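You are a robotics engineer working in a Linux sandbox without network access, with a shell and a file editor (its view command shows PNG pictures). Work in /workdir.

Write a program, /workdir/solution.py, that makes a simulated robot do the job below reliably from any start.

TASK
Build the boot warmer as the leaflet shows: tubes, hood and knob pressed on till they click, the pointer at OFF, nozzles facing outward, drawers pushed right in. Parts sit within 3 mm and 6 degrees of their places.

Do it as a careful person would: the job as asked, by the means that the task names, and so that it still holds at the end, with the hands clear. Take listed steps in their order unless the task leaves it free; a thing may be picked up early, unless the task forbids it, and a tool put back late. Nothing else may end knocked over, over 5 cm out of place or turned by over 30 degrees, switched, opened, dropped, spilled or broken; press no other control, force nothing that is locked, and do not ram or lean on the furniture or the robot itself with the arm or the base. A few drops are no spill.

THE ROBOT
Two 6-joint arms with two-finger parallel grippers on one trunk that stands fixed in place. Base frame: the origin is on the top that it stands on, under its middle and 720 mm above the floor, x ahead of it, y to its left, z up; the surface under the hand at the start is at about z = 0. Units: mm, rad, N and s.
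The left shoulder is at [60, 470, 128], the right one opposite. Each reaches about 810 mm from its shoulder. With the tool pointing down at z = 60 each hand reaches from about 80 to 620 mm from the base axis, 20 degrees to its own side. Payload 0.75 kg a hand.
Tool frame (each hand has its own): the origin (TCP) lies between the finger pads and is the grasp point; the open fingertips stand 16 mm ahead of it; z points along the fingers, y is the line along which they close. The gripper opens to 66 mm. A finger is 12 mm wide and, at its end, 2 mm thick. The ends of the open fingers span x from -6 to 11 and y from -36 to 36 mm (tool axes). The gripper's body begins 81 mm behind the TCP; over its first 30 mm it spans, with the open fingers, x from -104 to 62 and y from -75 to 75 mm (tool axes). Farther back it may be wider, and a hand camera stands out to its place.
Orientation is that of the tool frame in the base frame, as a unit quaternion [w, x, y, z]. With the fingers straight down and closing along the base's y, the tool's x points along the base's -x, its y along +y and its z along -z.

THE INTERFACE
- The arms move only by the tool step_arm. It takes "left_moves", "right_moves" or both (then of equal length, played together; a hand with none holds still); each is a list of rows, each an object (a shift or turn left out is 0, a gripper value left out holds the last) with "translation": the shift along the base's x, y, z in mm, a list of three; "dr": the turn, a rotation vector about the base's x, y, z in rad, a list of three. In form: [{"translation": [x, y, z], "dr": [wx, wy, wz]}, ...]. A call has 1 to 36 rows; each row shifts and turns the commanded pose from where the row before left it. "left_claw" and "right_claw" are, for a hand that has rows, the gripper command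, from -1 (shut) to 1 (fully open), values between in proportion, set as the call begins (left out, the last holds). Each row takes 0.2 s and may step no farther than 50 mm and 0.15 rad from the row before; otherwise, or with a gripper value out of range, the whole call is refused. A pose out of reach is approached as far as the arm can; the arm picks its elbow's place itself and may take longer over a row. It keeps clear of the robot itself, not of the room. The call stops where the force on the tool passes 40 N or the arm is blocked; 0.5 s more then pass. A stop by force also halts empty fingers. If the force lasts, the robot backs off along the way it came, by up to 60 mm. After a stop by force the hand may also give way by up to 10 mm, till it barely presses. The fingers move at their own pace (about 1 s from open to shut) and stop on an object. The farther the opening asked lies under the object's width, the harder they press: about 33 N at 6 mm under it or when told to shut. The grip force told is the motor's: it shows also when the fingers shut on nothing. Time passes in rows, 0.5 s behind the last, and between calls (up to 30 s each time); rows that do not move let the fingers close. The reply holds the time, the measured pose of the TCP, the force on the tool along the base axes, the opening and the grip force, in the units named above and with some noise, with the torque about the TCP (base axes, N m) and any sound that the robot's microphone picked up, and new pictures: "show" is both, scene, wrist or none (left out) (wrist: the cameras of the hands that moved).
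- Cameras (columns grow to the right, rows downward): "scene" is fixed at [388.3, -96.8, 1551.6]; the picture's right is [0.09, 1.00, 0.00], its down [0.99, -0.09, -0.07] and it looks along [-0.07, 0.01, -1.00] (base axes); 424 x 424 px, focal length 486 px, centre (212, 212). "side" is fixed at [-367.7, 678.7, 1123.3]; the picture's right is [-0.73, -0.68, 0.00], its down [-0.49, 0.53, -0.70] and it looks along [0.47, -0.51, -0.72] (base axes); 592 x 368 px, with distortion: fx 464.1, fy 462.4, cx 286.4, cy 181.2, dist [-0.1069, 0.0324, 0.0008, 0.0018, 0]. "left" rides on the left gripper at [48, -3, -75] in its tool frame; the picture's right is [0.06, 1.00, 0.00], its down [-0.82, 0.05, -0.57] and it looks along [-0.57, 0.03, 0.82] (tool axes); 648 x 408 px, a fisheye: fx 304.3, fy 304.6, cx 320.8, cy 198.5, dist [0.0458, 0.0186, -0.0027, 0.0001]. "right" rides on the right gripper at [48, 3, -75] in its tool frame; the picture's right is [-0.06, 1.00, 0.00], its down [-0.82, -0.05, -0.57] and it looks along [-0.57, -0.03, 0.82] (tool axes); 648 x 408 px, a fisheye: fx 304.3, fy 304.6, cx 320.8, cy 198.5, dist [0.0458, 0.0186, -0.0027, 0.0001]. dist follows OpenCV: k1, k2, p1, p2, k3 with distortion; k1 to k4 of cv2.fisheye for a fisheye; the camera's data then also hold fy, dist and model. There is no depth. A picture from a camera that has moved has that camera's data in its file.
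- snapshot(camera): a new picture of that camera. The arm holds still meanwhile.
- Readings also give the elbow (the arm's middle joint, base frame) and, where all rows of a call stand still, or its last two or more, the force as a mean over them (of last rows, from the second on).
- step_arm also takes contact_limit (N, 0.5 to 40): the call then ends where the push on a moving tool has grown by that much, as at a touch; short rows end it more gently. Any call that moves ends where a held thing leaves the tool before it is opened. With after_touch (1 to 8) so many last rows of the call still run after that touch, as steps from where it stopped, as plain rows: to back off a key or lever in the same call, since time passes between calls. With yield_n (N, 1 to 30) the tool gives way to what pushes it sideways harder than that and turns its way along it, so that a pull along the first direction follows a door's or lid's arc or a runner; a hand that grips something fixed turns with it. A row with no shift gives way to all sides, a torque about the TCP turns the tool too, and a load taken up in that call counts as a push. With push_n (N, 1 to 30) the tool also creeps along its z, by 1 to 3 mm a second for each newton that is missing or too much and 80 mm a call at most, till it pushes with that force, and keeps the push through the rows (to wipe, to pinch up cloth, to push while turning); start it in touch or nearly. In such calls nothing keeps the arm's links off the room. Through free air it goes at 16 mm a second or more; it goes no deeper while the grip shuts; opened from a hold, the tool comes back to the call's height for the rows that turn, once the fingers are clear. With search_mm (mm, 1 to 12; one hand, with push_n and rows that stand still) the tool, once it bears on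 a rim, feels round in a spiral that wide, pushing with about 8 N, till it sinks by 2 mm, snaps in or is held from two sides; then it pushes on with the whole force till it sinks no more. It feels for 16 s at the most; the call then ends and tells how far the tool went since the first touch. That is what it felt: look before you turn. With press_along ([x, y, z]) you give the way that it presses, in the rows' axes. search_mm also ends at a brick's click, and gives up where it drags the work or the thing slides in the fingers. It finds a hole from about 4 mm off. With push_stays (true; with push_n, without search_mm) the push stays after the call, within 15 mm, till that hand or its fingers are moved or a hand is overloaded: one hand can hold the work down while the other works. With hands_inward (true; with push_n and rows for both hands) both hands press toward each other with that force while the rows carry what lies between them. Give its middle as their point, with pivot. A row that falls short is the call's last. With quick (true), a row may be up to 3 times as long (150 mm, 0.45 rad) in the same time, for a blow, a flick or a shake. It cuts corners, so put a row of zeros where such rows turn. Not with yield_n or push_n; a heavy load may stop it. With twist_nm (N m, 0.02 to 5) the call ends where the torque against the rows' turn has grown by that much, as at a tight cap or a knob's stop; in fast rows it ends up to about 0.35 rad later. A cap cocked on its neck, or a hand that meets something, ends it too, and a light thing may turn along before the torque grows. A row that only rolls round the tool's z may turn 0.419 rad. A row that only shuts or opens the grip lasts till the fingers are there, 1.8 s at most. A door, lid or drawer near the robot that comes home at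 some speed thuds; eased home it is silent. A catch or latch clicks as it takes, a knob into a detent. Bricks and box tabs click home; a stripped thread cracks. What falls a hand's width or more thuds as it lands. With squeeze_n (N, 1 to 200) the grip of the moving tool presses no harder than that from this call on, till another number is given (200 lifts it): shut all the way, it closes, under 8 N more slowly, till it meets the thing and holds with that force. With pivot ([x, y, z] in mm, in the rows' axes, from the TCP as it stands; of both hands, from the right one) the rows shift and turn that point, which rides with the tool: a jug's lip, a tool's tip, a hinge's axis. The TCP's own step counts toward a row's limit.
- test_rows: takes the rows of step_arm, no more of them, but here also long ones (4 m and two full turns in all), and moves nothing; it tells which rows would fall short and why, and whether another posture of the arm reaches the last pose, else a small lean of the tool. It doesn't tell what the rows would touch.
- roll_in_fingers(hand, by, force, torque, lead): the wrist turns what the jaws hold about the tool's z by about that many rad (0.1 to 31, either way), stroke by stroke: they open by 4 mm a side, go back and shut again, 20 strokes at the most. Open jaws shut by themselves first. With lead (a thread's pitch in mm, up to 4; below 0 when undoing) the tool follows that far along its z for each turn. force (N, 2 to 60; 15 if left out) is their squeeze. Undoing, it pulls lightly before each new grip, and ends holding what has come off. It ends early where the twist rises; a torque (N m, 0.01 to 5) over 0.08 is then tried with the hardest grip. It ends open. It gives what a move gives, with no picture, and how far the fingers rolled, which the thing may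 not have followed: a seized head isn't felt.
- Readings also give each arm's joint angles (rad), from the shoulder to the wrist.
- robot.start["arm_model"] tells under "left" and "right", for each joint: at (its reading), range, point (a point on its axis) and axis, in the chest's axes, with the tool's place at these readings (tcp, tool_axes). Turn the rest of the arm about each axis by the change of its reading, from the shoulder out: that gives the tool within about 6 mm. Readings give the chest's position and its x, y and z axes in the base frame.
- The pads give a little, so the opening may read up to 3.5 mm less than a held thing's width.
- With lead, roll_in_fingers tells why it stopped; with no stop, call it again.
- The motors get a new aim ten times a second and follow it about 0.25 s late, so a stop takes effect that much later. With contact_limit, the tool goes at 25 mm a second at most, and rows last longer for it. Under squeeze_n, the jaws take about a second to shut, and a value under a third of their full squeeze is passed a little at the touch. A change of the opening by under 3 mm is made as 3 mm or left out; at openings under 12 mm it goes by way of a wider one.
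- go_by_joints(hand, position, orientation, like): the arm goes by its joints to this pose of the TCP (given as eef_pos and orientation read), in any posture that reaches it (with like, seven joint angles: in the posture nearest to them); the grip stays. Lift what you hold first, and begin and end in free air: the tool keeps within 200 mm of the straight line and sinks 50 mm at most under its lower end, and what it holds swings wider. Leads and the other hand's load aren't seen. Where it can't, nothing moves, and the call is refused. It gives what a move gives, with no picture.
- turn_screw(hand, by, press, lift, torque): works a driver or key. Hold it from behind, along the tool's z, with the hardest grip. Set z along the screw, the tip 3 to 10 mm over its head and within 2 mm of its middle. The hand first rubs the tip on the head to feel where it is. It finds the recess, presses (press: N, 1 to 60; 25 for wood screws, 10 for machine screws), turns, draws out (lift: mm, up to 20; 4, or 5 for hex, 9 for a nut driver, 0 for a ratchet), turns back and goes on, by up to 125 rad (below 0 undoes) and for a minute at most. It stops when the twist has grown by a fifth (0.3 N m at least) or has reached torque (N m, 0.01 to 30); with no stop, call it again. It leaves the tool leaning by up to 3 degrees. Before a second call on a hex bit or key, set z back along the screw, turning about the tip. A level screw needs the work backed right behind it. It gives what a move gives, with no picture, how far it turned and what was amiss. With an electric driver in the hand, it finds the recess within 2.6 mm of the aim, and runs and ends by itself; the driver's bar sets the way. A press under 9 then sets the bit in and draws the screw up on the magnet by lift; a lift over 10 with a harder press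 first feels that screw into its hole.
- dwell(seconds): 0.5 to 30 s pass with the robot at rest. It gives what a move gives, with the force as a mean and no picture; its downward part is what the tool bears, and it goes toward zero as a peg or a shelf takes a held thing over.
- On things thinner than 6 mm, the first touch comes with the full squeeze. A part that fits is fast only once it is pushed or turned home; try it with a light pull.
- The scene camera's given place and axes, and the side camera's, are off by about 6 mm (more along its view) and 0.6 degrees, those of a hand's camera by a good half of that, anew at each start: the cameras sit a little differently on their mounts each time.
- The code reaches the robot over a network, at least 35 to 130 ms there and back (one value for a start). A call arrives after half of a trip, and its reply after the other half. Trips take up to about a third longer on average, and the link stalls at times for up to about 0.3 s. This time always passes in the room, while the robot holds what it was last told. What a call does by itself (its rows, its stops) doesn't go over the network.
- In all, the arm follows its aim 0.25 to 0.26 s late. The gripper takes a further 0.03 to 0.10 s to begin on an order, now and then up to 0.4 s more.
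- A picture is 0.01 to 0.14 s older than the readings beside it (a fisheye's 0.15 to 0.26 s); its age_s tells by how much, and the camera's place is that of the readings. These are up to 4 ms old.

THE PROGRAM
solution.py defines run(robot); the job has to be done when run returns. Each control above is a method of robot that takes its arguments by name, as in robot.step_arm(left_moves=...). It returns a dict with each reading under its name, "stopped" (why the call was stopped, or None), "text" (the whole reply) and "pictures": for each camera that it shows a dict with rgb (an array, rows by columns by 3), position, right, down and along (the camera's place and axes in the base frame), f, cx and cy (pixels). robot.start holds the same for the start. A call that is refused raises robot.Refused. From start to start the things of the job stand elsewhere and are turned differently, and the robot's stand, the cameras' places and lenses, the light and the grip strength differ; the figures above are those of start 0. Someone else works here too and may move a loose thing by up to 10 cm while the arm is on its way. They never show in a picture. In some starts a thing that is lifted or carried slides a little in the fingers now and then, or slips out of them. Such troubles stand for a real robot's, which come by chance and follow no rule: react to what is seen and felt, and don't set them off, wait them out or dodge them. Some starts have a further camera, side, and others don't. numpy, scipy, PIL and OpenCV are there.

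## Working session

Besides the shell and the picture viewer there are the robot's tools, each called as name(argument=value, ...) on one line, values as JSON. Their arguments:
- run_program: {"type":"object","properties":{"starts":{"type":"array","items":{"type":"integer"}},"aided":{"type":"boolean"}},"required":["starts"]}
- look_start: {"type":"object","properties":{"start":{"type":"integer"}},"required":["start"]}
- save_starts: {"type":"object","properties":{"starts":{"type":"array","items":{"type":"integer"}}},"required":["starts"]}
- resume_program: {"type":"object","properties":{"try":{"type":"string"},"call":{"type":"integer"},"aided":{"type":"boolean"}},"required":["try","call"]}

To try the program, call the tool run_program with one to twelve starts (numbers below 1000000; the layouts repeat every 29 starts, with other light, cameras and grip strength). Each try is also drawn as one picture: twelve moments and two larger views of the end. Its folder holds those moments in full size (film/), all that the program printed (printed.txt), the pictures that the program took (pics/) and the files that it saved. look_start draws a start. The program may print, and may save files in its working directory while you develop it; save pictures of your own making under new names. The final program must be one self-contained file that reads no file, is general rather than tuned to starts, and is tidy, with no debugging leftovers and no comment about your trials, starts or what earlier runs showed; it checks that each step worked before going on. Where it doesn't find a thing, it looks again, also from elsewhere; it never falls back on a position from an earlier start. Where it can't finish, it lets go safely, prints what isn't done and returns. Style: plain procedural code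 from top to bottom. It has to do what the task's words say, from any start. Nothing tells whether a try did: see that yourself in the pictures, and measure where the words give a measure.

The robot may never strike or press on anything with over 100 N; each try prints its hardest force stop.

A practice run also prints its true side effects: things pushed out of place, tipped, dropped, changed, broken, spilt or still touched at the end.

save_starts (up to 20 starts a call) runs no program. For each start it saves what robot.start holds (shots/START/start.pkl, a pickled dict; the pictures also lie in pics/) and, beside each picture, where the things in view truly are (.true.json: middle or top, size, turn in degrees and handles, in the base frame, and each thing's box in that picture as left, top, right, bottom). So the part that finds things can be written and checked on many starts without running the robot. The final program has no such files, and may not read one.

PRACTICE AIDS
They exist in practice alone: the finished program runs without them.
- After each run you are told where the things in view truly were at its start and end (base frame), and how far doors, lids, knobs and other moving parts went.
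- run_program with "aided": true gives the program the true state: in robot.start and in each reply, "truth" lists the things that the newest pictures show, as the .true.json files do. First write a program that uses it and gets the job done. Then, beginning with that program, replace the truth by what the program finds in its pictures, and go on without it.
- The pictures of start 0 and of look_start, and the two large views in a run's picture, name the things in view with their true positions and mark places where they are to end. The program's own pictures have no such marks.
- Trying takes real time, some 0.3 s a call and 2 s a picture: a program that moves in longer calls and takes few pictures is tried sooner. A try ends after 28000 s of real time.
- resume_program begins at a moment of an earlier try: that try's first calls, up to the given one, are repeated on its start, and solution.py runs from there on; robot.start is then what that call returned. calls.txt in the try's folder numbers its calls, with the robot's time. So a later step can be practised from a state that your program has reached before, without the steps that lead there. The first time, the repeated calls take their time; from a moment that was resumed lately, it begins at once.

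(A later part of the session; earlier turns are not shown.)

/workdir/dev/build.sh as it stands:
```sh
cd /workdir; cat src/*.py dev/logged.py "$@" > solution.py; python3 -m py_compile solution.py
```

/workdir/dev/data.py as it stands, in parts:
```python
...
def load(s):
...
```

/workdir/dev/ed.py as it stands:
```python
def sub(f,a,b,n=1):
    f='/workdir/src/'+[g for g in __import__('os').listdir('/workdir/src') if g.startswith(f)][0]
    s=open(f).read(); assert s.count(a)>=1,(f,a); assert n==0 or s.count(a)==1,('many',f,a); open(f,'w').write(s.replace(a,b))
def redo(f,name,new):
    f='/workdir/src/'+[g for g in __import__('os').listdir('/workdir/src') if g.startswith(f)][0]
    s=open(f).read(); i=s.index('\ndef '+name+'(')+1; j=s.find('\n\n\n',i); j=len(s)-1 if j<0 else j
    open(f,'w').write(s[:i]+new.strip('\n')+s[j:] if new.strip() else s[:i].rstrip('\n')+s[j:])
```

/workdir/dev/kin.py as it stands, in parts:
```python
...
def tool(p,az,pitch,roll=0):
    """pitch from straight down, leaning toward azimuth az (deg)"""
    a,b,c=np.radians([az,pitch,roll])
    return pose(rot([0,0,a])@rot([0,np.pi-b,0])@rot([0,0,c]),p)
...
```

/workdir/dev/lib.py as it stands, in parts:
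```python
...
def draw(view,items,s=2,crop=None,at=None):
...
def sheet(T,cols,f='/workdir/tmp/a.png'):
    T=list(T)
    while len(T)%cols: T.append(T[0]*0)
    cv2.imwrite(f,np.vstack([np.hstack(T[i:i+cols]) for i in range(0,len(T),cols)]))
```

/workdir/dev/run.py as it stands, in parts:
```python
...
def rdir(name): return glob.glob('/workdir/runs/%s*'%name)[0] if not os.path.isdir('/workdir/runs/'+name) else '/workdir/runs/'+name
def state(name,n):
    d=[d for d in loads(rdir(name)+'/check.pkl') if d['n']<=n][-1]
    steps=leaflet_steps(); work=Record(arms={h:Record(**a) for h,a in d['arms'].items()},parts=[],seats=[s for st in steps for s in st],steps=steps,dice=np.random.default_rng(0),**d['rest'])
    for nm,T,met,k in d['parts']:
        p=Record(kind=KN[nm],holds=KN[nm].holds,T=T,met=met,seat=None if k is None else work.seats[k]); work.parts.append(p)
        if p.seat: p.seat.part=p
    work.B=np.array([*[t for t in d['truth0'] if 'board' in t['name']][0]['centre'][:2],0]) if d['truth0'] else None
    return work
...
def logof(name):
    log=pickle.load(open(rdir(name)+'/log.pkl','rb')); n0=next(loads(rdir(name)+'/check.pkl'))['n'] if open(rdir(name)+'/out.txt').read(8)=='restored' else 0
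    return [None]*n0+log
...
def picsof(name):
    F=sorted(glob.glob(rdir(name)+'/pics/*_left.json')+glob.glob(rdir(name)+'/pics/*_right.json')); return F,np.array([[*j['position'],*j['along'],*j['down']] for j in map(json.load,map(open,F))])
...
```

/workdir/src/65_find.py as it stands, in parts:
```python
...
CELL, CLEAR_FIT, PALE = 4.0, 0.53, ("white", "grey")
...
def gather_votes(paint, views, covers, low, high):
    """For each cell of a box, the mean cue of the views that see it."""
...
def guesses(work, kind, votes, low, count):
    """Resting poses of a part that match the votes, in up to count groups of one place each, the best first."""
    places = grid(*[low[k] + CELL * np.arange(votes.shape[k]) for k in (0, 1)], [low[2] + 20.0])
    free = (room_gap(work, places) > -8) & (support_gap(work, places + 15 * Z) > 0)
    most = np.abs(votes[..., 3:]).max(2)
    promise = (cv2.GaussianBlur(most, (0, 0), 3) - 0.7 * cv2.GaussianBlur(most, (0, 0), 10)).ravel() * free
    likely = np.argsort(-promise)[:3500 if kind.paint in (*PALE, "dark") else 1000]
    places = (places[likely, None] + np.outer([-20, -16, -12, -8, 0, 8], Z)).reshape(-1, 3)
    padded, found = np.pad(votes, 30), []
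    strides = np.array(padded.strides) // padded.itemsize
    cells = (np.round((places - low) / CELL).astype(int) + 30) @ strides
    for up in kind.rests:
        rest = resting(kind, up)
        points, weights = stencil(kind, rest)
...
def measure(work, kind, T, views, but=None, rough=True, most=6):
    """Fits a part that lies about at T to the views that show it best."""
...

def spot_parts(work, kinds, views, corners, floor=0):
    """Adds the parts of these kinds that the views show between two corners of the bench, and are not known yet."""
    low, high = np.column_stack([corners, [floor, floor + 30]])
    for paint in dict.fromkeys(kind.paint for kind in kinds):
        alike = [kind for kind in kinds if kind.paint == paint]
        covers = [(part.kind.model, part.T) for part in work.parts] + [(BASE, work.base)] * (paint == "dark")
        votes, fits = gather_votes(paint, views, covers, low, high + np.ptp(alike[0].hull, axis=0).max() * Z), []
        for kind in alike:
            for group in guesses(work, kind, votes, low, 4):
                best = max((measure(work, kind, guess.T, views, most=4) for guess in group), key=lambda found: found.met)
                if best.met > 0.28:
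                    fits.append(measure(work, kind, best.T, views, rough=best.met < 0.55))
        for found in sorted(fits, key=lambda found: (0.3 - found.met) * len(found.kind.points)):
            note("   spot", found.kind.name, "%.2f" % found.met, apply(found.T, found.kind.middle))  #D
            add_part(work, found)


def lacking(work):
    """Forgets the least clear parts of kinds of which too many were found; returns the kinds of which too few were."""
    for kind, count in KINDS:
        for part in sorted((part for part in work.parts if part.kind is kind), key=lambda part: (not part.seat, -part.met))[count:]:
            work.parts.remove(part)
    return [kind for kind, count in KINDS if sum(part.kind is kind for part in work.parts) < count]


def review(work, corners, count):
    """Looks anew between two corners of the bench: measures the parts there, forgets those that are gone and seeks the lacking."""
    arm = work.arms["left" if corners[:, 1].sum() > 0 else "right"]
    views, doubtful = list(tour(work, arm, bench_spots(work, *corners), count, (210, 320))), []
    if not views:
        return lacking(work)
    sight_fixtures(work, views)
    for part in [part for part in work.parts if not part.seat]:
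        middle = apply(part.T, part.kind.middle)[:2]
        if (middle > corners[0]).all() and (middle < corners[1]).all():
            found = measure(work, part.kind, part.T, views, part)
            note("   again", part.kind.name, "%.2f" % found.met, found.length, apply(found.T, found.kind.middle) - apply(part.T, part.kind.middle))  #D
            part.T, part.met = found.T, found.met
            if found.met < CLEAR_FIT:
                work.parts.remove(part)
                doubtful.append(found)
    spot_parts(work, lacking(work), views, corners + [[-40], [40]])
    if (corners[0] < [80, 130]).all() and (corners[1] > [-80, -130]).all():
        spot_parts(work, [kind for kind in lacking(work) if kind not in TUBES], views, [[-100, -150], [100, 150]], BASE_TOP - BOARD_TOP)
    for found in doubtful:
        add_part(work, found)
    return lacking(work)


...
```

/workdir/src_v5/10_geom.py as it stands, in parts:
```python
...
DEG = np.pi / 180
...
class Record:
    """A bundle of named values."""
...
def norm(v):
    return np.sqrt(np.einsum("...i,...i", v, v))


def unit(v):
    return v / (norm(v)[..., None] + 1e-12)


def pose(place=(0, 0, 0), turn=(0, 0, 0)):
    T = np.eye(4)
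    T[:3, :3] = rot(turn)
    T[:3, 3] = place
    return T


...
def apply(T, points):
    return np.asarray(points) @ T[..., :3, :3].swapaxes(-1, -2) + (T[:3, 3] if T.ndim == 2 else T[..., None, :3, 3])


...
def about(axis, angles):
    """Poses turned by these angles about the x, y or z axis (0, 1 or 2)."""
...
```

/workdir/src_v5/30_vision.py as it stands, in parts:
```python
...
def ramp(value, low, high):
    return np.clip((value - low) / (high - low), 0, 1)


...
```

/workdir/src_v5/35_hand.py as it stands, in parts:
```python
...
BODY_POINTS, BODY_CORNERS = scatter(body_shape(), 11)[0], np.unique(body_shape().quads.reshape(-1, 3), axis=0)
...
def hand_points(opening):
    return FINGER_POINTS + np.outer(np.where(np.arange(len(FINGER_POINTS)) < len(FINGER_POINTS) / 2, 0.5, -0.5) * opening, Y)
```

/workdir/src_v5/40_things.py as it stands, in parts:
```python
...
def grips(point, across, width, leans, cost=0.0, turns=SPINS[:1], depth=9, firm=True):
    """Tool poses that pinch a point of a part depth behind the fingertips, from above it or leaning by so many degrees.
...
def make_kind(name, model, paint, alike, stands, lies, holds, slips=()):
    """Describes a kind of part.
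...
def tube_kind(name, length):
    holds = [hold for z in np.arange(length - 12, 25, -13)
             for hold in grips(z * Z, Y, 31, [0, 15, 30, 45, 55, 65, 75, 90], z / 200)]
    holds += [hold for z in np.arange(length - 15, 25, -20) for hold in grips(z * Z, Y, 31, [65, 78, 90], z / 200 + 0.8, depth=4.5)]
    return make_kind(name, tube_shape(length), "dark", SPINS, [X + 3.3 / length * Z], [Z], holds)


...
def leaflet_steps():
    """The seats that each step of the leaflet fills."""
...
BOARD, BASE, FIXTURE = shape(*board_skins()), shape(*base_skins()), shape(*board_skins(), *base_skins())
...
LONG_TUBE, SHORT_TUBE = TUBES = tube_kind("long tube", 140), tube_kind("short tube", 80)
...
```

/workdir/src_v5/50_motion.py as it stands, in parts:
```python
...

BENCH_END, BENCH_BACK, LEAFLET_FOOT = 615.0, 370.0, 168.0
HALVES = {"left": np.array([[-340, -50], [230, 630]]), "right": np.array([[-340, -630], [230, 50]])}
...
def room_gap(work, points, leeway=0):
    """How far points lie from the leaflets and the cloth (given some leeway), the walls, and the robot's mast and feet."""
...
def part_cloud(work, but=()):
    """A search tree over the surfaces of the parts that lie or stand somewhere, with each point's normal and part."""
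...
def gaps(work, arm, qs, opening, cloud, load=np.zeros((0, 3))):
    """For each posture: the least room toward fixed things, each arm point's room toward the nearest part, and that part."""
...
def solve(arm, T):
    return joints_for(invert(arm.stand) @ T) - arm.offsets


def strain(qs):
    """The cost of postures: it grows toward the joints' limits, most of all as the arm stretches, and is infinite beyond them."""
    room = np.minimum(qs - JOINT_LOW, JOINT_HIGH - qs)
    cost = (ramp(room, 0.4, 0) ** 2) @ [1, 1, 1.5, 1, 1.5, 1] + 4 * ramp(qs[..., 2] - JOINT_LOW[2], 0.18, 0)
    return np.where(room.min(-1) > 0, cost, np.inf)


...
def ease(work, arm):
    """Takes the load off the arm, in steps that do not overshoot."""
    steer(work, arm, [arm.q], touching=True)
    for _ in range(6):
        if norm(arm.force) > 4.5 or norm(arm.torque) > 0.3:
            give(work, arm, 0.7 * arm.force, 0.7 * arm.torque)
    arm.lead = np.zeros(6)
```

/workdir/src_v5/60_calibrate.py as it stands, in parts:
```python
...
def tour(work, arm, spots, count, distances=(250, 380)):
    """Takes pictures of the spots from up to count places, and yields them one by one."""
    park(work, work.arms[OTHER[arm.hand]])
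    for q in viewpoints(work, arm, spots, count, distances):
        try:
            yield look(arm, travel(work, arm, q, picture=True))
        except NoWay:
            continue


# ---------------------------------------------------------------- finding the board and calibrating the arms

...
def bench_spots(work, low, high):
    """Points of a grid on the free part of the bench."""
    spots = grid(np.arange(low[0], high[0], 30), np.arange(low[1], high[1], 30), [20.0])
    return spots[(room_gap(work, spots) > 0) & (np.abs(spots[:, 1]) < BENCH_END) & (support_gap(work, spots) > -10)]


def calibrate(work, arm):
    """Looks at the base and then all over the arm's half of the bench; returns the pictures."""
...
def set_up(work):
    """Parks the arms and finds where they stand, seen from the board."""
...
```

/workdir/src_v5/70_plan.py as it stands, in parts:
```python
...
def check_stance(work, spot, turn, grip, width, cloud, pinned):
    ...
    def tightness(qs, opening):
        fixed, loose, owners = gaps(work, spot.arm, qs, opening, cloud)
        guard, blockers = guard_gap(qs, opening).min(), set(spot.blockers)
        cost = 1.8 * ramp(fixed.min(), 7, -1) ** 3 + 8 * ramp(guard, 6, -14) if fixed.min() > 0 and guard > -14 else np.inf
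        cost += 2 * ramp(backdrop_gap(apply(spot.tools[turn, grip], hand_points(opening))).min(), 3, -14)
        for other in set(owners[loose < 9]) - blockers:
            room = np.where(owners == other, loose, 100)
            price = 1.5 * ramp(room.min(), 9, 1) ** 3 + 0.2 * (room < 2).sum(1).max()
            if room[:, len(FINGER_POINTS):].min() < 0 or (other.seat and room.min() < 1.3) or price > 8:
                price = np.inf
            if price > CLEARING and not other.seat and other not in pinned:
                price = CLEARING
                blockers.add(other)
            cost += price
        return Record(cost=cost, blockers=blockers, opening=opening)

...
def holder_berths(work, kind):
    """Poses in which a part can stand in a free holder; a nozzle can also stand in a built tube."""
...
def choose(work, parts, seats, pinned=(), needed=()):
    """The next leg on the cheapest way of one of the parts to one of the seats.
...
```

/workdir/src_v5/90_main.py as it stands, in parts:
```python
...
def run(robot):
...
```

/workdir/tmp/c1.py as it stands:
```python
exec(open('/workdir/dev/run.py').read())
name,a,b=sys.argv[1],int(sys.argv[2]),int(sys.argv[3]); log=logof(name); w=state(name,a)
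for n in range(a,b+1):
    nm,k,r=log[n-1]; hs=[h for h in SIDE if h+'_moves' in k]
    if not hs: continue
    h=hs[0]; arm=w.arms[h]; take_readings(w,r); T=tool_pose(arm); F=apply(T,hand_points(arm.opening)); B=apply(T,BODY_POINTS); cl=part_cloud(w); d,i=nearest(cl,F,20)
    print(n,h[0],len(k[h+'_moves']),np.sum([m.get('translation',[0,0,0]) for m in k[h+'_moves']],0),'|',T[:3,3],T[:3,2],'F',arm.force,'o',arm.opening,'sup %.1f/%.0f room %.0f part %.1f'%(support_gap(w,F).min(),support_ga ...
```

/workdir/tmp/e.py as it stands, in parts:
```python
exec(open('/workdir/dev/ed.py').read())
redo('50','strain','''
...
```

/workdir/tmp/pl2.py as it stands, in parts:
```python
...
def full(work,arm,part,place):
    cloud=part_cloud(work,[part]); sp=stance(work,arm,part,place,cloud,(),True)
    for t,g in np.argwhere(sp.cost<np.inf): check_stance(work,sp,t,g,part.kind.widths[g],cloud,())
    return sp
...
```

```bash
cd /workdir && export OMP_NUM_THREADS=1; grep -n "^==\|!!" runs/028_start111/out.txt | sed -n 8,16p | cut -c1-150; python3 tmp/c1.py 028_start111 298 313 | cut -c1-170; python3 - <<'E'
import cv2,glob,numpy as np
F=sorted(glob.glob('/workdir/runs/028_start111/pics/*right.png'))[-7:][:4]
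cv2.imwrite('/workdir/tmp/a.png',np.vstack([np.hstack([cv2.imread(f) for f in F[:2]]),np.hstack([cv2.imread(f) for f in F[2:]])]))
E
```

```text
214:== #289 t=683 knob right cost 3.2 grip 260 from [-153.5 -368.3   14.8] to flat [  -8. -244.    9.]
221:!! TROUBLE #301 it has slipped too far in the fingers
231:== #319 t=750 knob right cost 0.4 grip 115 from [  -3.8 -241.2   18. ] to seat [-46.3  -0.6  79.5]
253:== #356 t=804 long tube right cost 1.7 grip 60 from [  71.8 -431.9   22.9] to seat [ 43.4 -95.6  79. ]
255:!! TROUBLE #357 it is not where it was
263:== #365 t=843 long tube left cost 4.1 grip 136 from [ -6.8 439.9  23.1] to seat [42.8 94.6 79. ]
266:!! TROUBLE #369 it is not where it was
276:== #381 t=902 long tube left cost 3.4 grip 105 from [ -7.1 439.2  23.4] to seat [42.8 94.6 79. ]
297:!! TROUBLE #410 there is no way to move the long tube
298 r 1 [1.9 1.  7.2] | [-150.8 -366.2   38. ] [-0.2 -0.2 -1. ] F [ 0.4  0.5 -2.4] o 28.3 sup 16.1/89 room 43 part 1.8 kn
299 r 1 [ 0.1 -0.4  8. ] | [-150.1 -365.9   45.7] [-0.2 -0.2 -1. ] F [-0.5  0.4 -2.7] o 28.3 sup 22.3/96 room 46 part 5.4 kn
300 r 4 [-0.  -0.4 25. ] | [-149.1 -366.1   69.9] [-0.2 -0.1 -1. ] F [-0.4  0.3 -3.3] o 28.3 sup 45.2/117 room 59 part 100.0 
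301 r 25 [138.3 128.4 -22.2] | [ -14.  -244.    47.6] [ 0.5 -0.1 -0.9] F [-2.  -2.2  1.1] o 28.1 sup 24.9/41 room 156 part 100.0 
302 r 1 [ 0.8 -0.1 -2.1] | [ -13.5 -243.    46.3] [ 0.5 -0.1 -0.9] F [-2.  -2.7  1. ] o 28.1 sup 23.7/39 room 155 part 100.0 
303 r 1 [-1.3 -1.9 -9.6] | [ -13.2 -242.6   38.8] [ 0.5 -0.1 -0.9] F [-1.2  0.1  0.8] o 28.1 sup 16.2/33 room 150 part 100.0 
304 r 1 [ 0.6  0.8 -1.5] | [ -12.  -240.    38.3] [ 0.5 -0.1 -0.9] F [-0.7 -0.8  0.9] o 28.1 sup 15.7/32 room 149 part 100.0 
305 r 2 [-0.5 -0.7 -8.5] | [ -11.7 -239.3   30.4] [ 0.5 -0.1 -0.9] F [0.6 1.3 1. ] o 28.1 sup 7.8/26 room 144 part 100.0 
306 r 1 [ 0.1  0.  -5. ] | [ -11.2 -239.5   28.9] [ 0.5 -0.1 -0.9] F [-5.  -0.7 12.1] o 28.1 sup 6.3/26 room 143 part 100.0 
307 r 1 [3.7 5.4 7.4] | [ -10.3 -238.8   29.1] [ 0.5 -0.1 -0.9] F [-2.1 -4.6  2.3] o 28.1 sup 6.5/25 room 142 part 100.0 
308 r 1 [ 0.2 -3.9 -0.5] | [  -9.3 -239.2   29.7] [ 0.5 -0.1 -0.9] F [-0.4 -0.9  1.4] o 28.1 sup 7.1/26 room 142 part 100.0 
309 r 5 [0 0 0] | [  -9.7 -240.5   28.9] [ 0.5 -0.1 -0.9] F [-1.6 -2.   0.5] o 43.3 sup 6.3/26 room 140 part 100.0 
310 r 2 [-5.9  3.7 14.3] | [ -15.4 -239.3   36.6] [ 0.5 -0.1 -0.9] F [ 1.1  0.2 -2.2] o 43.3 sup 14.0/29 room 149 part 100.0 
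311 r 4 [-8.1  5.4 19.8] | [ -24.2 -235.    55.2] [ 0.5 -0.1 -0.9] F [-0.   0.8 -2.9] o 43.3 sup 32.7/42 room 167 part 100.0 
312 r 4 [-15.5   4.5  26.4] | [ -38.3 -230.2   82. ] [ 0.5 -0.1 -0.9] F [-0.2 -0.6 -2.5] o 43.3 sup 52.0/66 room 176 part 100.0 
313 r 17 [ -38.6 -117.    53.8] | [ -67.9 -343.   145.4] [-0.1  0.3 -0.9] F [ 3.1  0.7 -0.7] o 43.3 sup 118.2/175 room 111 part 100.0 
```

View /workdir/tmp/a.png

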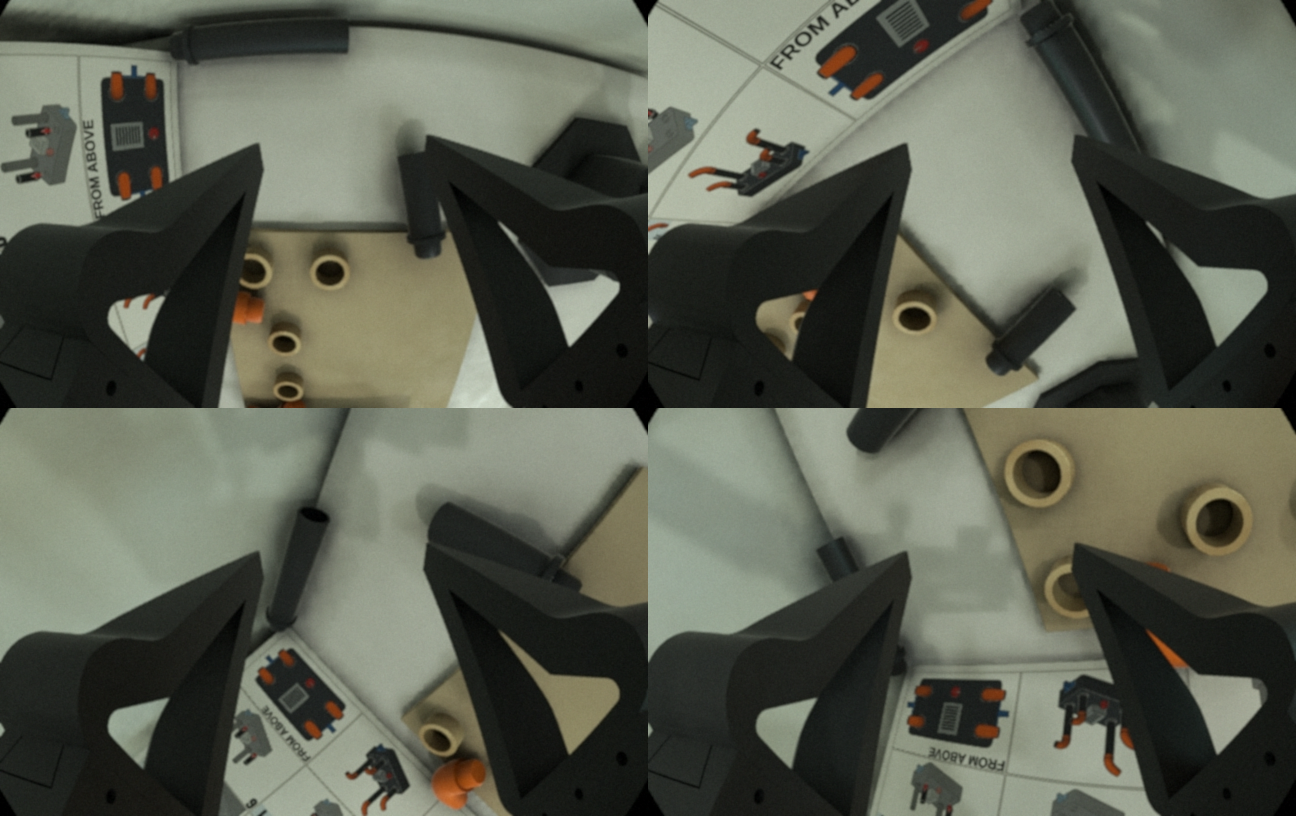

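```bash
cd /workdir && export OMP_NUM_THREADS=1 OPENBLAS_NUM_THREADS=1; cat > tmp/w1.py <<'E'
exec(open('/workdir/dev/run.py').read())
w=state('028_start111',420); p=[p for p in w.parts if p.kind is LONG_TUBE and not p.seat][0]; print(p.T)
arm=w.arms['right']; rng=np.random.default_rng(0); N=200000
ax=p.T[:3,2]; c0=p.T[:3,3]
P=np.column_stack([rng.uniform(30,135,N),rng.uniform(-65,65,N),rng.uniform(-70,70,N),rng.uniform(2,9,N),rng.integers(0,2,N)])
side=unit(np.cross(Z,ax)); up=np.cross(ax,side); F=np.eye(4); F[:3,:3]=np.column_stack([ax,side,-np.cross(ax,side)*-1]); F[:3,:3]=np.column_stack([ax,-side,-up])
T=F@about(0,P[:,1]*DEG)@about(1,P[:,2]*DEG)@about(2,P[:,4]*np.pi); T[:,:3,3]=c0+P[:,:1]*ax+(T[:,:3,:3]@np.column_stack([np.full(N,-3),0*P[:,0],P[:,3]-15])[...,None])[...,0]
ok=strain(solve(arm,T))<np.inf; T,P=T[ok],P[ok]; print(ok.mean())
b=room_gap(w,apply(T,BODY_CORNERS)).min(1); ok=(b>4)&(apply(T,BODY_CORNERS)[...,2].min(1)>8); T,P,b=T[ok],P[ok],b[ok]; print(len(T))
f=apply(T,hand_points(40)); g=np.minimum(f[...,2],f[...,1]+BENCH_END).min(1)
fx=gaps(w,arm,solve(arm,T),40,part_cloud(w,[p]))[0]
for i in np.argsort(-np.minimum(fx,3)-0.6*P[:,3])[:10]: print(P[i],'body %.1f finger %.1f all %.1f strain %.1f'%(b[i],g[i],fx[i],strain(solve(arm,T[i]))))
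E
python3 tmp/w1.py
cat > tmp/rp.py <<'E'
exec(open('/workdir/dev/run.py').read())
name=sys.argv[1]; log=logof(name); F,P=picsof(name)
class Fake:
    Refused=KeyError
    def __init__(s): s.n=0; s.start=pickle.load(open('/workdir/shots/%s/start.pkl'%name.split('start')[1],'rb'))
    def step_arm(s,**k):
        r=dict(log[s.n][2]); s.n+=1; r['pictures']={h:dict(p,rgb=cv2.imread(F[norm(P-[*p['position'],*p['along'],*p['down']]).argmin()][:-4]+'png')[...,::-1]) for h,p in r.get('pictures',{}).items()}; return r
    def snapshot(s,camera):
        r=dict(log[s.n][2]); s.n+=1; f=sorted(glob.glob(rdir(name)+'/pics/*_scene.png'))[-1]; r['pictures']={camera:dict(r['pictures'][camera],rgb=cv2.imread(f)[...,::-1])}; return r
steps=leaflet_steps(); work=Record(robot=Fake(), arms={}, parts=[], seats=[seat for seats in steps for seat in seats], failures=[],board=np.eye(4), base=np.eye(4), mast=None, unseen_height=175, dice=np.random.default_rng(0))
set_up(work); views=calibrate(work,work.arms['left']); print(work.robot.n)
T=pose([105,385,27]); f=measure(work,LONG_TUBE,T,views); print('true place',f.met,f.T[:3,3])
low,high=np.column_stack([HALVES['left'],[0,30]]); votes=gather_votes('dark',views,[(BASE,work.base)],low,high+156*Z)
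for g in guesses(work,LONG_TUBE,votes,low,8): print([(round(float(x.score),2),x.at,x.T[2,2].round(1)) for x in g])
i=np.round(([105,385]-low[:2])/CELL).astype(int); print(np.abs(votes[i[0],i[1]])[::3])
sheet([draw(v,[(LONG_TUBE.model,T)],.5) for v in views],4)
E
ls shots | tr '\n' ' '
```

```text
[[  -0.    -0.    -1.   157.3]
 [   0.     1.    -0.  -597.6]
 [   1.    -0.    -0.    19.4]
 [   0.     0.     0.     1. ]]
0.75637
5559
[30.2 49.1  3.3  3.   1. ] body 13.1 finger 0.3 all 0.3 strain 0.0
[38.8 48.5 -0.4  2.1  1. ] body 26.4 finger 0.7 all 0.7 strain 0.0
[37.1 48.9  1.8  3.1  1. ] body 20.8 finger 0.1 all 0.1 strain 0.0
[39.3 49.3  4.7  3.2  1. ] body 17.9 finger -0.0 all -0.0 strain 0.0
[43.  48.6  3.6  2.5  1. ] body 23.6 finger 0.4 all 0.4 strain 0.0
[34.1 48.3  4.6  3.1  1. ] body 15.2 finger -0.1 all -0.1 strain 0.0
[31.1 51.4  7.1  2.3  1. ] body 5.7 finger 0.4 all 0.4 strain 0.0
[37.1 50.9  5.4  3.3  1. ] body 13.1 finger -0.3 all -0.3 strain 0.0
[40.5 50.   3.4  3.5  1. ] body 19.7 finger -0.4 all -0.4 strain 0.0
[46.2 49.4  2.2  2.1  1. ] body 27.3 finger 0.4 all 0.4 strain 0.0
0 1 10 11 12 13 14 15 16 17 18 19 2 20 21 22 23 24 25 26 27 28 3 4 5 6 7 8 9 
```

save_starts(starts=[106])

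```text
shots/106: start.pkl, pics/000_scene.true.json, pics/000_right.true.json, pics/000_left.true.json, pics/000_side.true.json
```

```bash
cd /workdir && export OMP_NUM_THREADS=1 OPENBLAS_NUM_THREADS=1; python3 tmp/rp.py 028_start106
```

```text
20
true place 0.7489918966292796 [105.4 385.8  27.6]
[(0.37, array([-44., 478.,   0.]), np.float64(0.0))]
[(0.35, array([-252.,  410.,    0.]), np.float64(0.0)), (0.3, array([-264.,  426.,   12.]), np.float64(0.0))]
[(0.34, array([-316.,  446.,    0.]), np.float64(0.0)), (0.34, array([-288.,  426.,   12.]), np.float64(0.0))]
[(0.34, array([-328.,  546.,    4.]), np.float64(1.0)), (0.33, array([-328.,  522.,    4.]), np.float64(0.0))]
[(0.33, array([-216.,  474.,    4.]), np.float64(0.0)), (0.29, array([-212.,  442.,    0.]), np.float64(0.0))]
[(0.32, array([ -8., 486.,   0.]), np.float64(0.0))]
[(0.31, array([-288.,  418.,    8.]), np.float64(0.0)), (0.25, array([-284.,  426.,    4.]), np.float64(0.0))]
[(0.3, array([108., 386.,  12.]), np.float64(1.0))]
[0.3 0.5 0.6 0.6 0.6 0.6 0.7 0.7 0.8 0.7 0.7 0.8 0.9 0.9 0.9 0.5]
```

View /workdir/tmp/a.png

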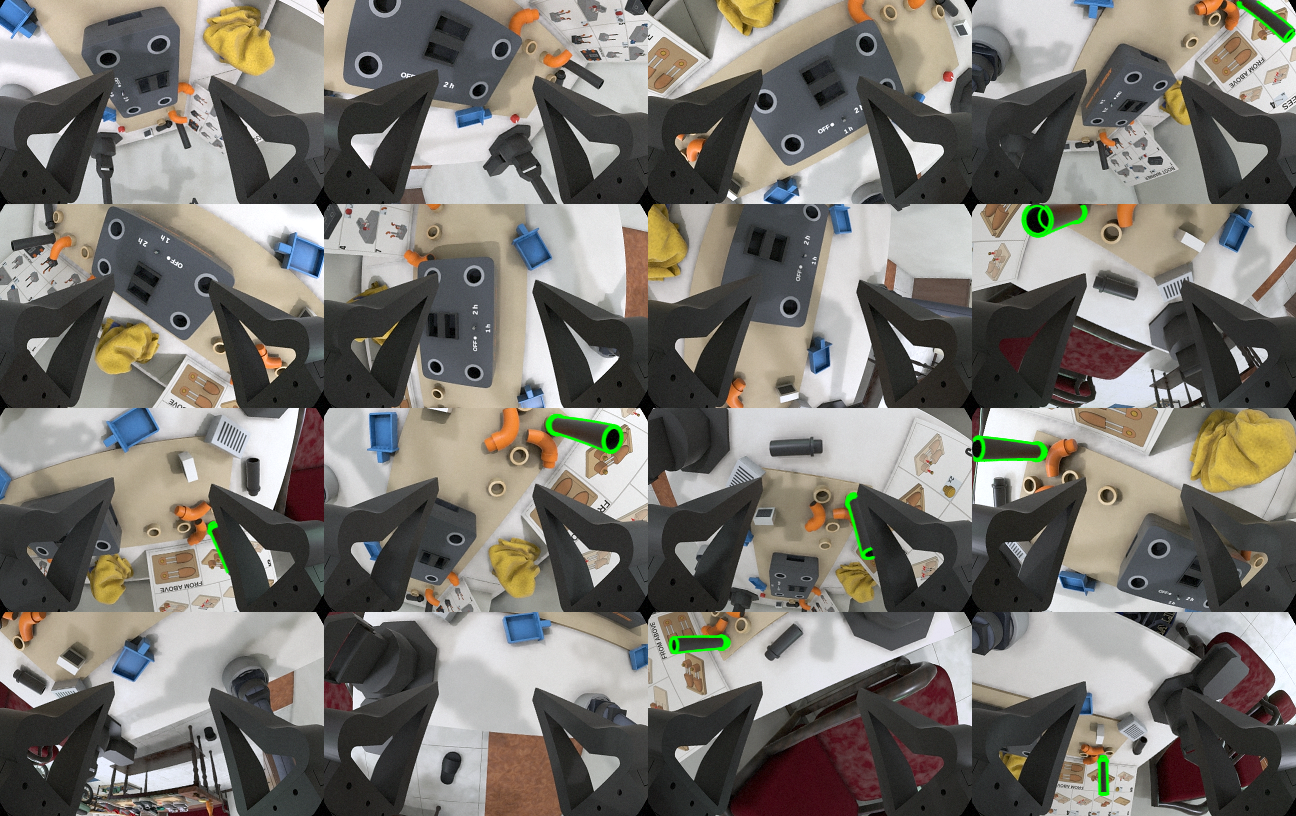

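```bash
cd /workdir && export OMP_NUM_THREADS=1 OPENBLAS_NUM_THREADS=1; python3 - <<'E'
exec(open('/workdir/dev/ed.py').read())
sub('65','''    most = np.abs(votes[..., 3:]).max(2)
''','''    free &= np.all([norm(places[:, :2] - arm.stand[:2, 3]) > 95 for arm in work.arms.values()], 0)
    most = np.abs(votes[..., 3:]).max(2)
''')
sub('65','''            for group in guesses(work, kind, votes, low, 4):
''','''            holders = holder_berths(work, kind) if kind in TUBES else []
            standing = [[place] for place in holders if is_between(corners, place.T[:3, 3])]
            for group in guesses(work, kind, votes, low, 4) + standing:
''')
sub('65','''def spot_parts(''','''def is_between(corners, point):
    return (point[:2] > corners[0]).all() and (point[:2] < corners[1]).all()


def spot_parts(''')
sub('65','''        middle = apply(part.T, part.kind.middle)[:2]
        if (middle > corners[0]).all() and (middle < corners[1]).all():
''','''        if is_between(corners, apply(part.T, part.kind.middle)):
''')
sub('65','''    views, doubtful = list(tour(work, arm, bench_spots(work, *corners), count, (210, 320))), []
''','''    wary = not set(TUBES).isdisjoint(lacking(work))
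    work.unseen_height = TALLEST if wary else -100
    try:
        views, doubtful = list(tour(work, arm, bench_spots(work, *corners), count, (250, 380) if wary else (210, 320))), []
    finally:
        work.unseen_height = -100
''')
sub('50','BENCH_END, BENCH_BACK, LEAFLET_FOOT = 615.0, 370.0, 168.0','BENCH_END, BENCH_BACK, LEAFLET_FOOT, TALLEST = 615.0, 370.0, 168.0, 175.0')
sub('90','unseen_height=175','unseen_height=TALLEST')
sub('50','''        except NoWay:
            continue
''','''        except NoWay:
            continue
        except Trouble:
            ease(work, arm)
''')
sub('40','''    return make_kind(name, tube_shape''','''    holds += [hold for z in (28, 46, length - 20) for hold in grips(z * Z, Y, 31, [0], 4, about(2, np.r_[0, 7.5] * DEG), 3.8, False)]
    return make_kind(name, tube_shape''')
sub('70','''        cost = 1.8 * ramp(fixed.min(), 7, -1) ** 3 + 8 * ramp(guard, 6, -14) if fixed.min() > 0 and guard > -14 else np.inf
''','''        if fixed.min() < -2.5 or guard < -14:
            return Record(cost=np.inf, blockers=blockers, opening=opening)
        cost = 1.8 * ramp(fixed.min(), 7, -1) ** 3 + 8 * ramp(guard, 6, -14) + (8 - 2 * fixed.min()) * (fixed.min() < 0)
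''')
E
cat > tmp/w2.py <<'E'
exec(open('/workdir/dev/run.py').read())
w=state('028_start111',420); p=[p for p in w.parts if p.kind is LONG_TUBE and not p.seat][0]; T0=p.T
for dy in (0,2,5,10,16,24):
  for spin in (0,4,):
    p.T=pose([0,dy,0])@T0@about(2,spin*DEG); t=time.time()
    try:
        leg=choose(w,[p],[s for s in w.steps[4] if not s.part]); print(dy,spin,leg.part.kind.name,'cost %.1f'%leg.cost,leg.grip,p.holds.firm[leg.grip],leg.start.tool[:3,2],leg.start.opening,leg.end.place.T[:3,3],'%.1fs'%(time.time()-t))
    except NoWay as e: print(dy,spin,e,time.time()-t)
E
python3 tmp/w2.py; sed -i 's/^T=pose(\[105.*$/spot_parts(work,[k for k,_ in KINDS],views,HALVES["left"]); print([(p.kind.name,round(p.met,2)) for p in work.parts]); sys.exit()/' tmp/rp.py; python3 tmp/rp.py 028_start106 | grep -v "hood\|cartridge 0\|nozzle 0"; cat tmp/mc.py | head -40
```

```text
0 0 there is no way to move the long tube 1.946079969406128
0 4 there is no way to move the long tube 1.7259538173675537
2 0 there is no way to move the long tube 1.938835620880127
2 4 there is no way to move the long tube 1.6972198486328125
5 0 there is no way to move the long tube 1.8684046268463135
5 4 long tube cost 4.7 120 True [ 0.  -0.6 -0.8] 40 [ 43.1 -95.4  79. ] 0.4s
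10 0 long tube cost 5.3 139 True [ 0.  -0.5 -0.8] 45 [ 43.1 -95.4  79. ] 1.9s
10 4 long tube cost 4.3 136 True [ 0.2 -0.6 -0.8] 40 [ 43.1 -95.4  79. ] 0.5s
16 0 long tube cost 3.8 136 True [ 0.2 -0.5 -0.8] 45 [ 43.1 -95.4  79. ] 0.6s
16 4 long tube cost 4.3 136 True [ 0.2 -0.6 -0.8] 40 [ 43.1 -95.4  79. ] 0.6s
24 0 long tube cost 3.8 136 True [ 0.2 -0.5 -0.8] 45 [ 43.1 -95.4  79. ] 0.7s
24 4 long tube cost 4.3 136 True [ 0.2 -0.6 -0.8] 40 [ 43.1 -95.4  79. ] 0.7s
20
   spot drawer 0.67 [-177.8  208.6   17.7]
   spot long tube 0.75 [105.4 385.8  89.6]
   spot long tube 0.75 [105.4 385.8  89.6]
   spot short tube 0.74 [-39.5 480.3  19.2]
   spot long tube 0.39 [-10.1 486.9  21.5]
   spot long tube 0.39 [-10.1 486.9  21.5]
   spot short tube 0.43 [105.4 385.7  59.4]
__name__='x'; exec(open('/workdir/tmp/pl1.py').read())
def note(*a): pass
LAY=sorted(int(f.split('parts')[1][:-4]) for f in glob.glob('/workdir/tmp/parts*.pkl'))
def prep(s):
    w=world(s); w.failures=[]; w.B=Bof(s); return w
def seated(work,kind):
    for st in work.steps:
        if st[0].kind is kind: return st
        for x in st:
            c=[p for p in work.parts if p.kind is x.kind and not p.seat]
            if not c: continue
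            p=min(c,key=lambda p:norm(p.T[:3,3]-x.T[:3,3])); p.T=x.T; p.seat=x; x.part=p
def toss(work,p,dice,drop):
    mid=apply(p.T,p.kind.middle); cloud=part_cloud(work,[p])
    for _ in range(300):
        a=dice.uniform(0,6.28); r=dice.uniform(10,100); at=mid[:2]+r*np.array([np.cos(a),np.sin(a)])
        ups=p.kind.rests if drop else p.kind.stands[:1] if p.kind in (HOOD,CARTRIDGE) else p.kind.stands
        if p.kind in TUBES or p.kind is NOZZLE: ups=p.kind.stands
        if p.kind is DRAWER: ups=ups[:2]
        if p.kind is HOOD: ups=ups[:3]
        up=ups[dice.integers(len(ups))]; T=pose([*at,9*(abs(at[0])<145 and abs(at[1])<420)],dice.uniform(0,6.28)*Z)@resting(p.kind,up)
        P=apply(T,p.kind.points)
        if support_gap(work,P).min()>-.5 and room_gap(work,P).min()>2 and nearest(cloud,P,10)[0].min()>3 and abs(P[:,1]).max()<615 and (P[:,0]+work.B[0]).min()>20: p.T=T; return up
def play(work,seats,only=None,most=11):
    line=[]
    for k in range(most):
        free=[x for x in seats if not x.part]; parts=[p for p in work.parts if p.kind is seats[0].kind and not p.seat and only in (None,p)]
        if not free or not parts: return True,line
        t0=time.time()
        try: leg=choose(work,parts,free)
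        except NoWay as e:
            if line.count('vary')<3:
                line.append('vary'); [vary_holds(work,p) for p in parts]; continue
            line.append('!!NOWAY %s %s'%(SH[parts[0].kind.name],[apply(p.T,p.kind.middle).astype(int) for p in parts])); return False,line
        dt=time.time()-t0; arm,part=leg.arm,leg.part; G=part.holds.grips[leg.grip]; o=work.arms[OTHER[arm.hand]]; o.q=rest_posture(o,0); bad=''
        q=solve(arm,leg.start.tool@pose(-60*Z))
        if route(work,arm,q,leg.start.opening) is None: bad+='!R1'
        arm.q=solve(arm,pose(LIFT)@leg.start.tool); q=solve(arm,pose(leg.end.place.way)@leg.end.tool)
        if route(work,arm,q,part.holds.widths[leg.grip],apply(invert(G),part.kind.few),[part]) is None: bad+='!R2'
        arm.q=solve(arm,leg.end.tool@pose(-60*Z)); pl=leg.end.place; part.T=pl.T@leg.end.turnTraceback (most recent call last):
  File "<stdin>", line 30, in <module>
  File "<string>", line 3, in sub
AssertionError: ('/workdir/src/50_motion.py', '        except NoWay:\n            continue\n')
```

```bash
cd /workdir && export OMP_NUM_THREADS=1 OPENBLAS_NUM_THREADS=1; python3 - <<'E'
exec(open('/workdir/dev/ed.py').read())
sub('60','''        except NoWay:
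            continue
''','''        except NoWay:
            continue
        except Trouble:
            ease(work, arm)
''')
sub('40','''    return make_kind(name, tube_shape''','''    holds += [hold for z in (28, 46, length - 20) for hold in grips(z * Z, Y, 31, [0], 4, about(2, np.r_[0, 7.5] * DEG), 3.8, False)]
    return make_kind(name, tube_shape''')
sub('70','''        cost = 1.8 * ramp(fixed.min(), 7, -1) ** 3 + 8 * ramp(guard, 6, -14) if fixed.min() > 0 and guard > -14 else np.inf
''','''        if fixed.min() < -2.5 or guard < -14:
            return Record(cost=np.inf, blockers=blockers, opening=opening)
        cost = 1.8 * ramp(fixed.min(), 7, -1) ** 3 + 8 * ramp(guard, 6, -14) + (8 - 2 * fixed.min()) * (fixed.min() < 0)
''')
E
python3 tmp/w2.py; sh dev/build.sh; grep -n "^==" runs/028_start111/out.txt | tail -1 | cut -c1-40
```

```text
0 0 long tube cost 16.4 136 True [ 0.2 -0.7 -0.7] 40 [ 43.1 -95.4  79. ] 2.2s
0 4 long tube cost 17.7 139 True [ 0.  -0.8 -0.6] 40 [ 43.1 -95.4  79. ] 2.0s
2 0 long tube cost 16.1 139 True [ 0.  -0.7 -0.7] 40 [ 43.1 -95.4  79. ] 2.3s
2 4 long tube cost 17.7 139 True [ 0.  -0.8 -0.6] 40 [ 43.1 -95.4  79. ] 1.8s
5 0 long tube cost 16.1 139 True [ 0.  -0.7 -0.7] 40 [ 43.1 -95.4  79. ] 2.1s
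5 4 long tube cost 4.7 120 True [ 0.  -0.6 -0.8] 40 [ 43.1 -95.4  79. ] 0.5s
10 0 long tube cost 5.3 139 True [ 0.  -0.5 -0.8] 45 [ 43.1 -95.4  79. ] 2.2s
10 4 long tube cost 4.3 136 True [ 0.2 -0.6 -0.8] 40 [ 43.1 -95.4  79. ] 0.7s
16 0 long tube cost 3.8 136 True [ 0.2 -0.5 -0.8] 45 [ 43.1 -95.4  79. ] 0.8s
16 4 long tube cost 4.3 136 True [ 0.2 -0.6 -0.8] 40 [ 43.1 -95.4  79. ] 0.9s
24 0 long tube cost 3.8 136 True [ 0.2 -0.5 -0.8] 45 [ 43.1 -95.4  79. ] 1.1s
24 4 long tube cost 4.3 136 True [ 0.2 -0.6 -0.8] 40 [ 43.1 -95.4  79. ] 1.0s
276:== #381 t=902 long tube left cost 3.
```

```bash
cd /workdir && python3 - <<'E'
exec(open('/workdir/dev/ed.py').read())
sub('40','''    holds += [hold for z in (28, 46, length - 20) for hold in grips(z * Z, Y, 31, [0], 4, about(2, np.r_[0, 7.5] * DEG), 3.8, False)]
''','')
E
sh dev/build.sh
```

```text
(no output)
```

resume_program(try="028_start111", call=381, aided=true)

```text
start 111: the program ran to its end; ended at 1760 s after 403 calls; force stops 0; side effects: none; picture: runs/030_start111/film.png
truly, at the start (base frame, mm): orange nozzle middle [442.0, 135.0, 27.0], turned -52.0 degrees; orange nozzle middle [445.0, -187.0, 24.0], turned -32.0 degrees; orange nozzle middle [439.0, 270.0, 49.0], turned 0.0 degrees; orange nozzle middle [484.0, -354.0, 21.0], turned 78.0 degrees; white filter cartridge middle [376.0, 281.0, 31.0], turned -74.0 degrees; blue drip drawer middle [187.0, 172.0, 20.0], turned 74.0 degrees; white filter cartridge middle [266.0, -336.0, 31.0], turned -22.0 degrees; blue drip drawer middle [245.0, -239.0, 22.0], turned -90.0 degrees; long air tube middle [338.0, 415.0, 23.0], turned 142.0 degrees; long air tube middle [417.0, -456.0, 23.0], turned -168.0 degrees; short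 air tube middle [296.0, 416.0, 22.0], turned 136.0 degrees; short air tube middle [291.0, -477.0, 23.0], turned -20.0 degrees; grey filter hood middle [189.0, 374.0, 21.0], turned 174.0 degrees; red timer knob middle [192.0, -393.0, 15.0], turned 31.0 degrees; boot warmer base middle [345.0, -25.0, 49.0], turned -90.0 degrees; beige work board middle [345.0, -25.0, 14.0], turned -90.0 degrees
truly, at the end (base frame, mm): orange nozzle middle [390.0, -136.0, 241.0], turned -90.0 degrees; orange nozzle middle [304.0, -136.0, 181.0], turned -90.0 degrees; orange nozzle middle [306.0, 85.0, 181.0], turned 90.0 degrees; orange nozzle middle [391.0, 85.0, 241.0], turned 91.0 degrees; white filter cartridge middle [389.0, -26.0, 81.0], turned -90.0 degrees; blue drip drawer middle [349.0, 83.0, 29.0], turned 90.0 degrees; white filter cartridge middle [351.0, -26.0, 81.0], turned -90.0 degrees; blue drip drawer middle [348.0, -135.0, 29.0], turned -90.0 degrees; long air tube middle [392.0, 69.0, 141.0], turned -166.0 degrees; long air tube middle [391.0, -121.0, 141.0], turned -60.0 degrees; short air tube middle [306.0, 69.0, 111.0], turned -146.0 degrees; short air tube middle [305.0, -121.0, 111.0], turned 164.0 degrees; grey filter hood middle [370.0, -26.0, 95.0], turned 89.0 degrees; red timer knob middle [302.0, -26.0, 88.0], turned -91.0 degrees; leaflet middle [619.0, 360.0, 133.0], turned -90.0 degrees; leaflet middle [619.0, -410.0, 133.0], turned -90.0 degrees
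long tube: the fingers do not get round it; trying again
long tube: there is no way to move the long tube; trying again
long tube: there is no way to move the long tube; trying again
long tube: there is no way to move the long tube; trying again
nozzle: something is in the way; trying again
```

```bash
cd /workdir; ls; ls runs | tail -20; wc -l src/* solution.py; cat dev/build.sh dev/final.sh
```

```text
__pycache__
dev
pics
runs
shots
solution.py
src
src_v1
src_v2
src_v3
src_v4
src_v5
start0
tmp
027_start92
027_start94
027_start95
027_start96
027_start97
027_start98
027_start99
028_start104
028_start105
028_start106
028_start107
028_start108
028_start109
028_start110
028_start111
028_start112
028_start113
028_start114
028_start115
030_start111
   138 src/10_geom.py
    90 src/20_mesh.py
   183 src/30_vision.py
    39 src/35_hand.py
   214 src/40_things.py
   282 src/50_motion.py
   181 src/60_calibrate.py
   342 src/65_find.py
   228 src/70_plan.py
   354 src/80_handle.py
    98 src/90_main.py
  2212 solution.py
  4361 total
cd /workdir; cat src/*.py dev/logged.py "$@" > solution.py; python3 -m py_compile solution.py
cd /workdir; cat src/*.py | grep -v '#D$' | sed 's/#F //' > solution.py; python3 -m py_compile solution.py
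```

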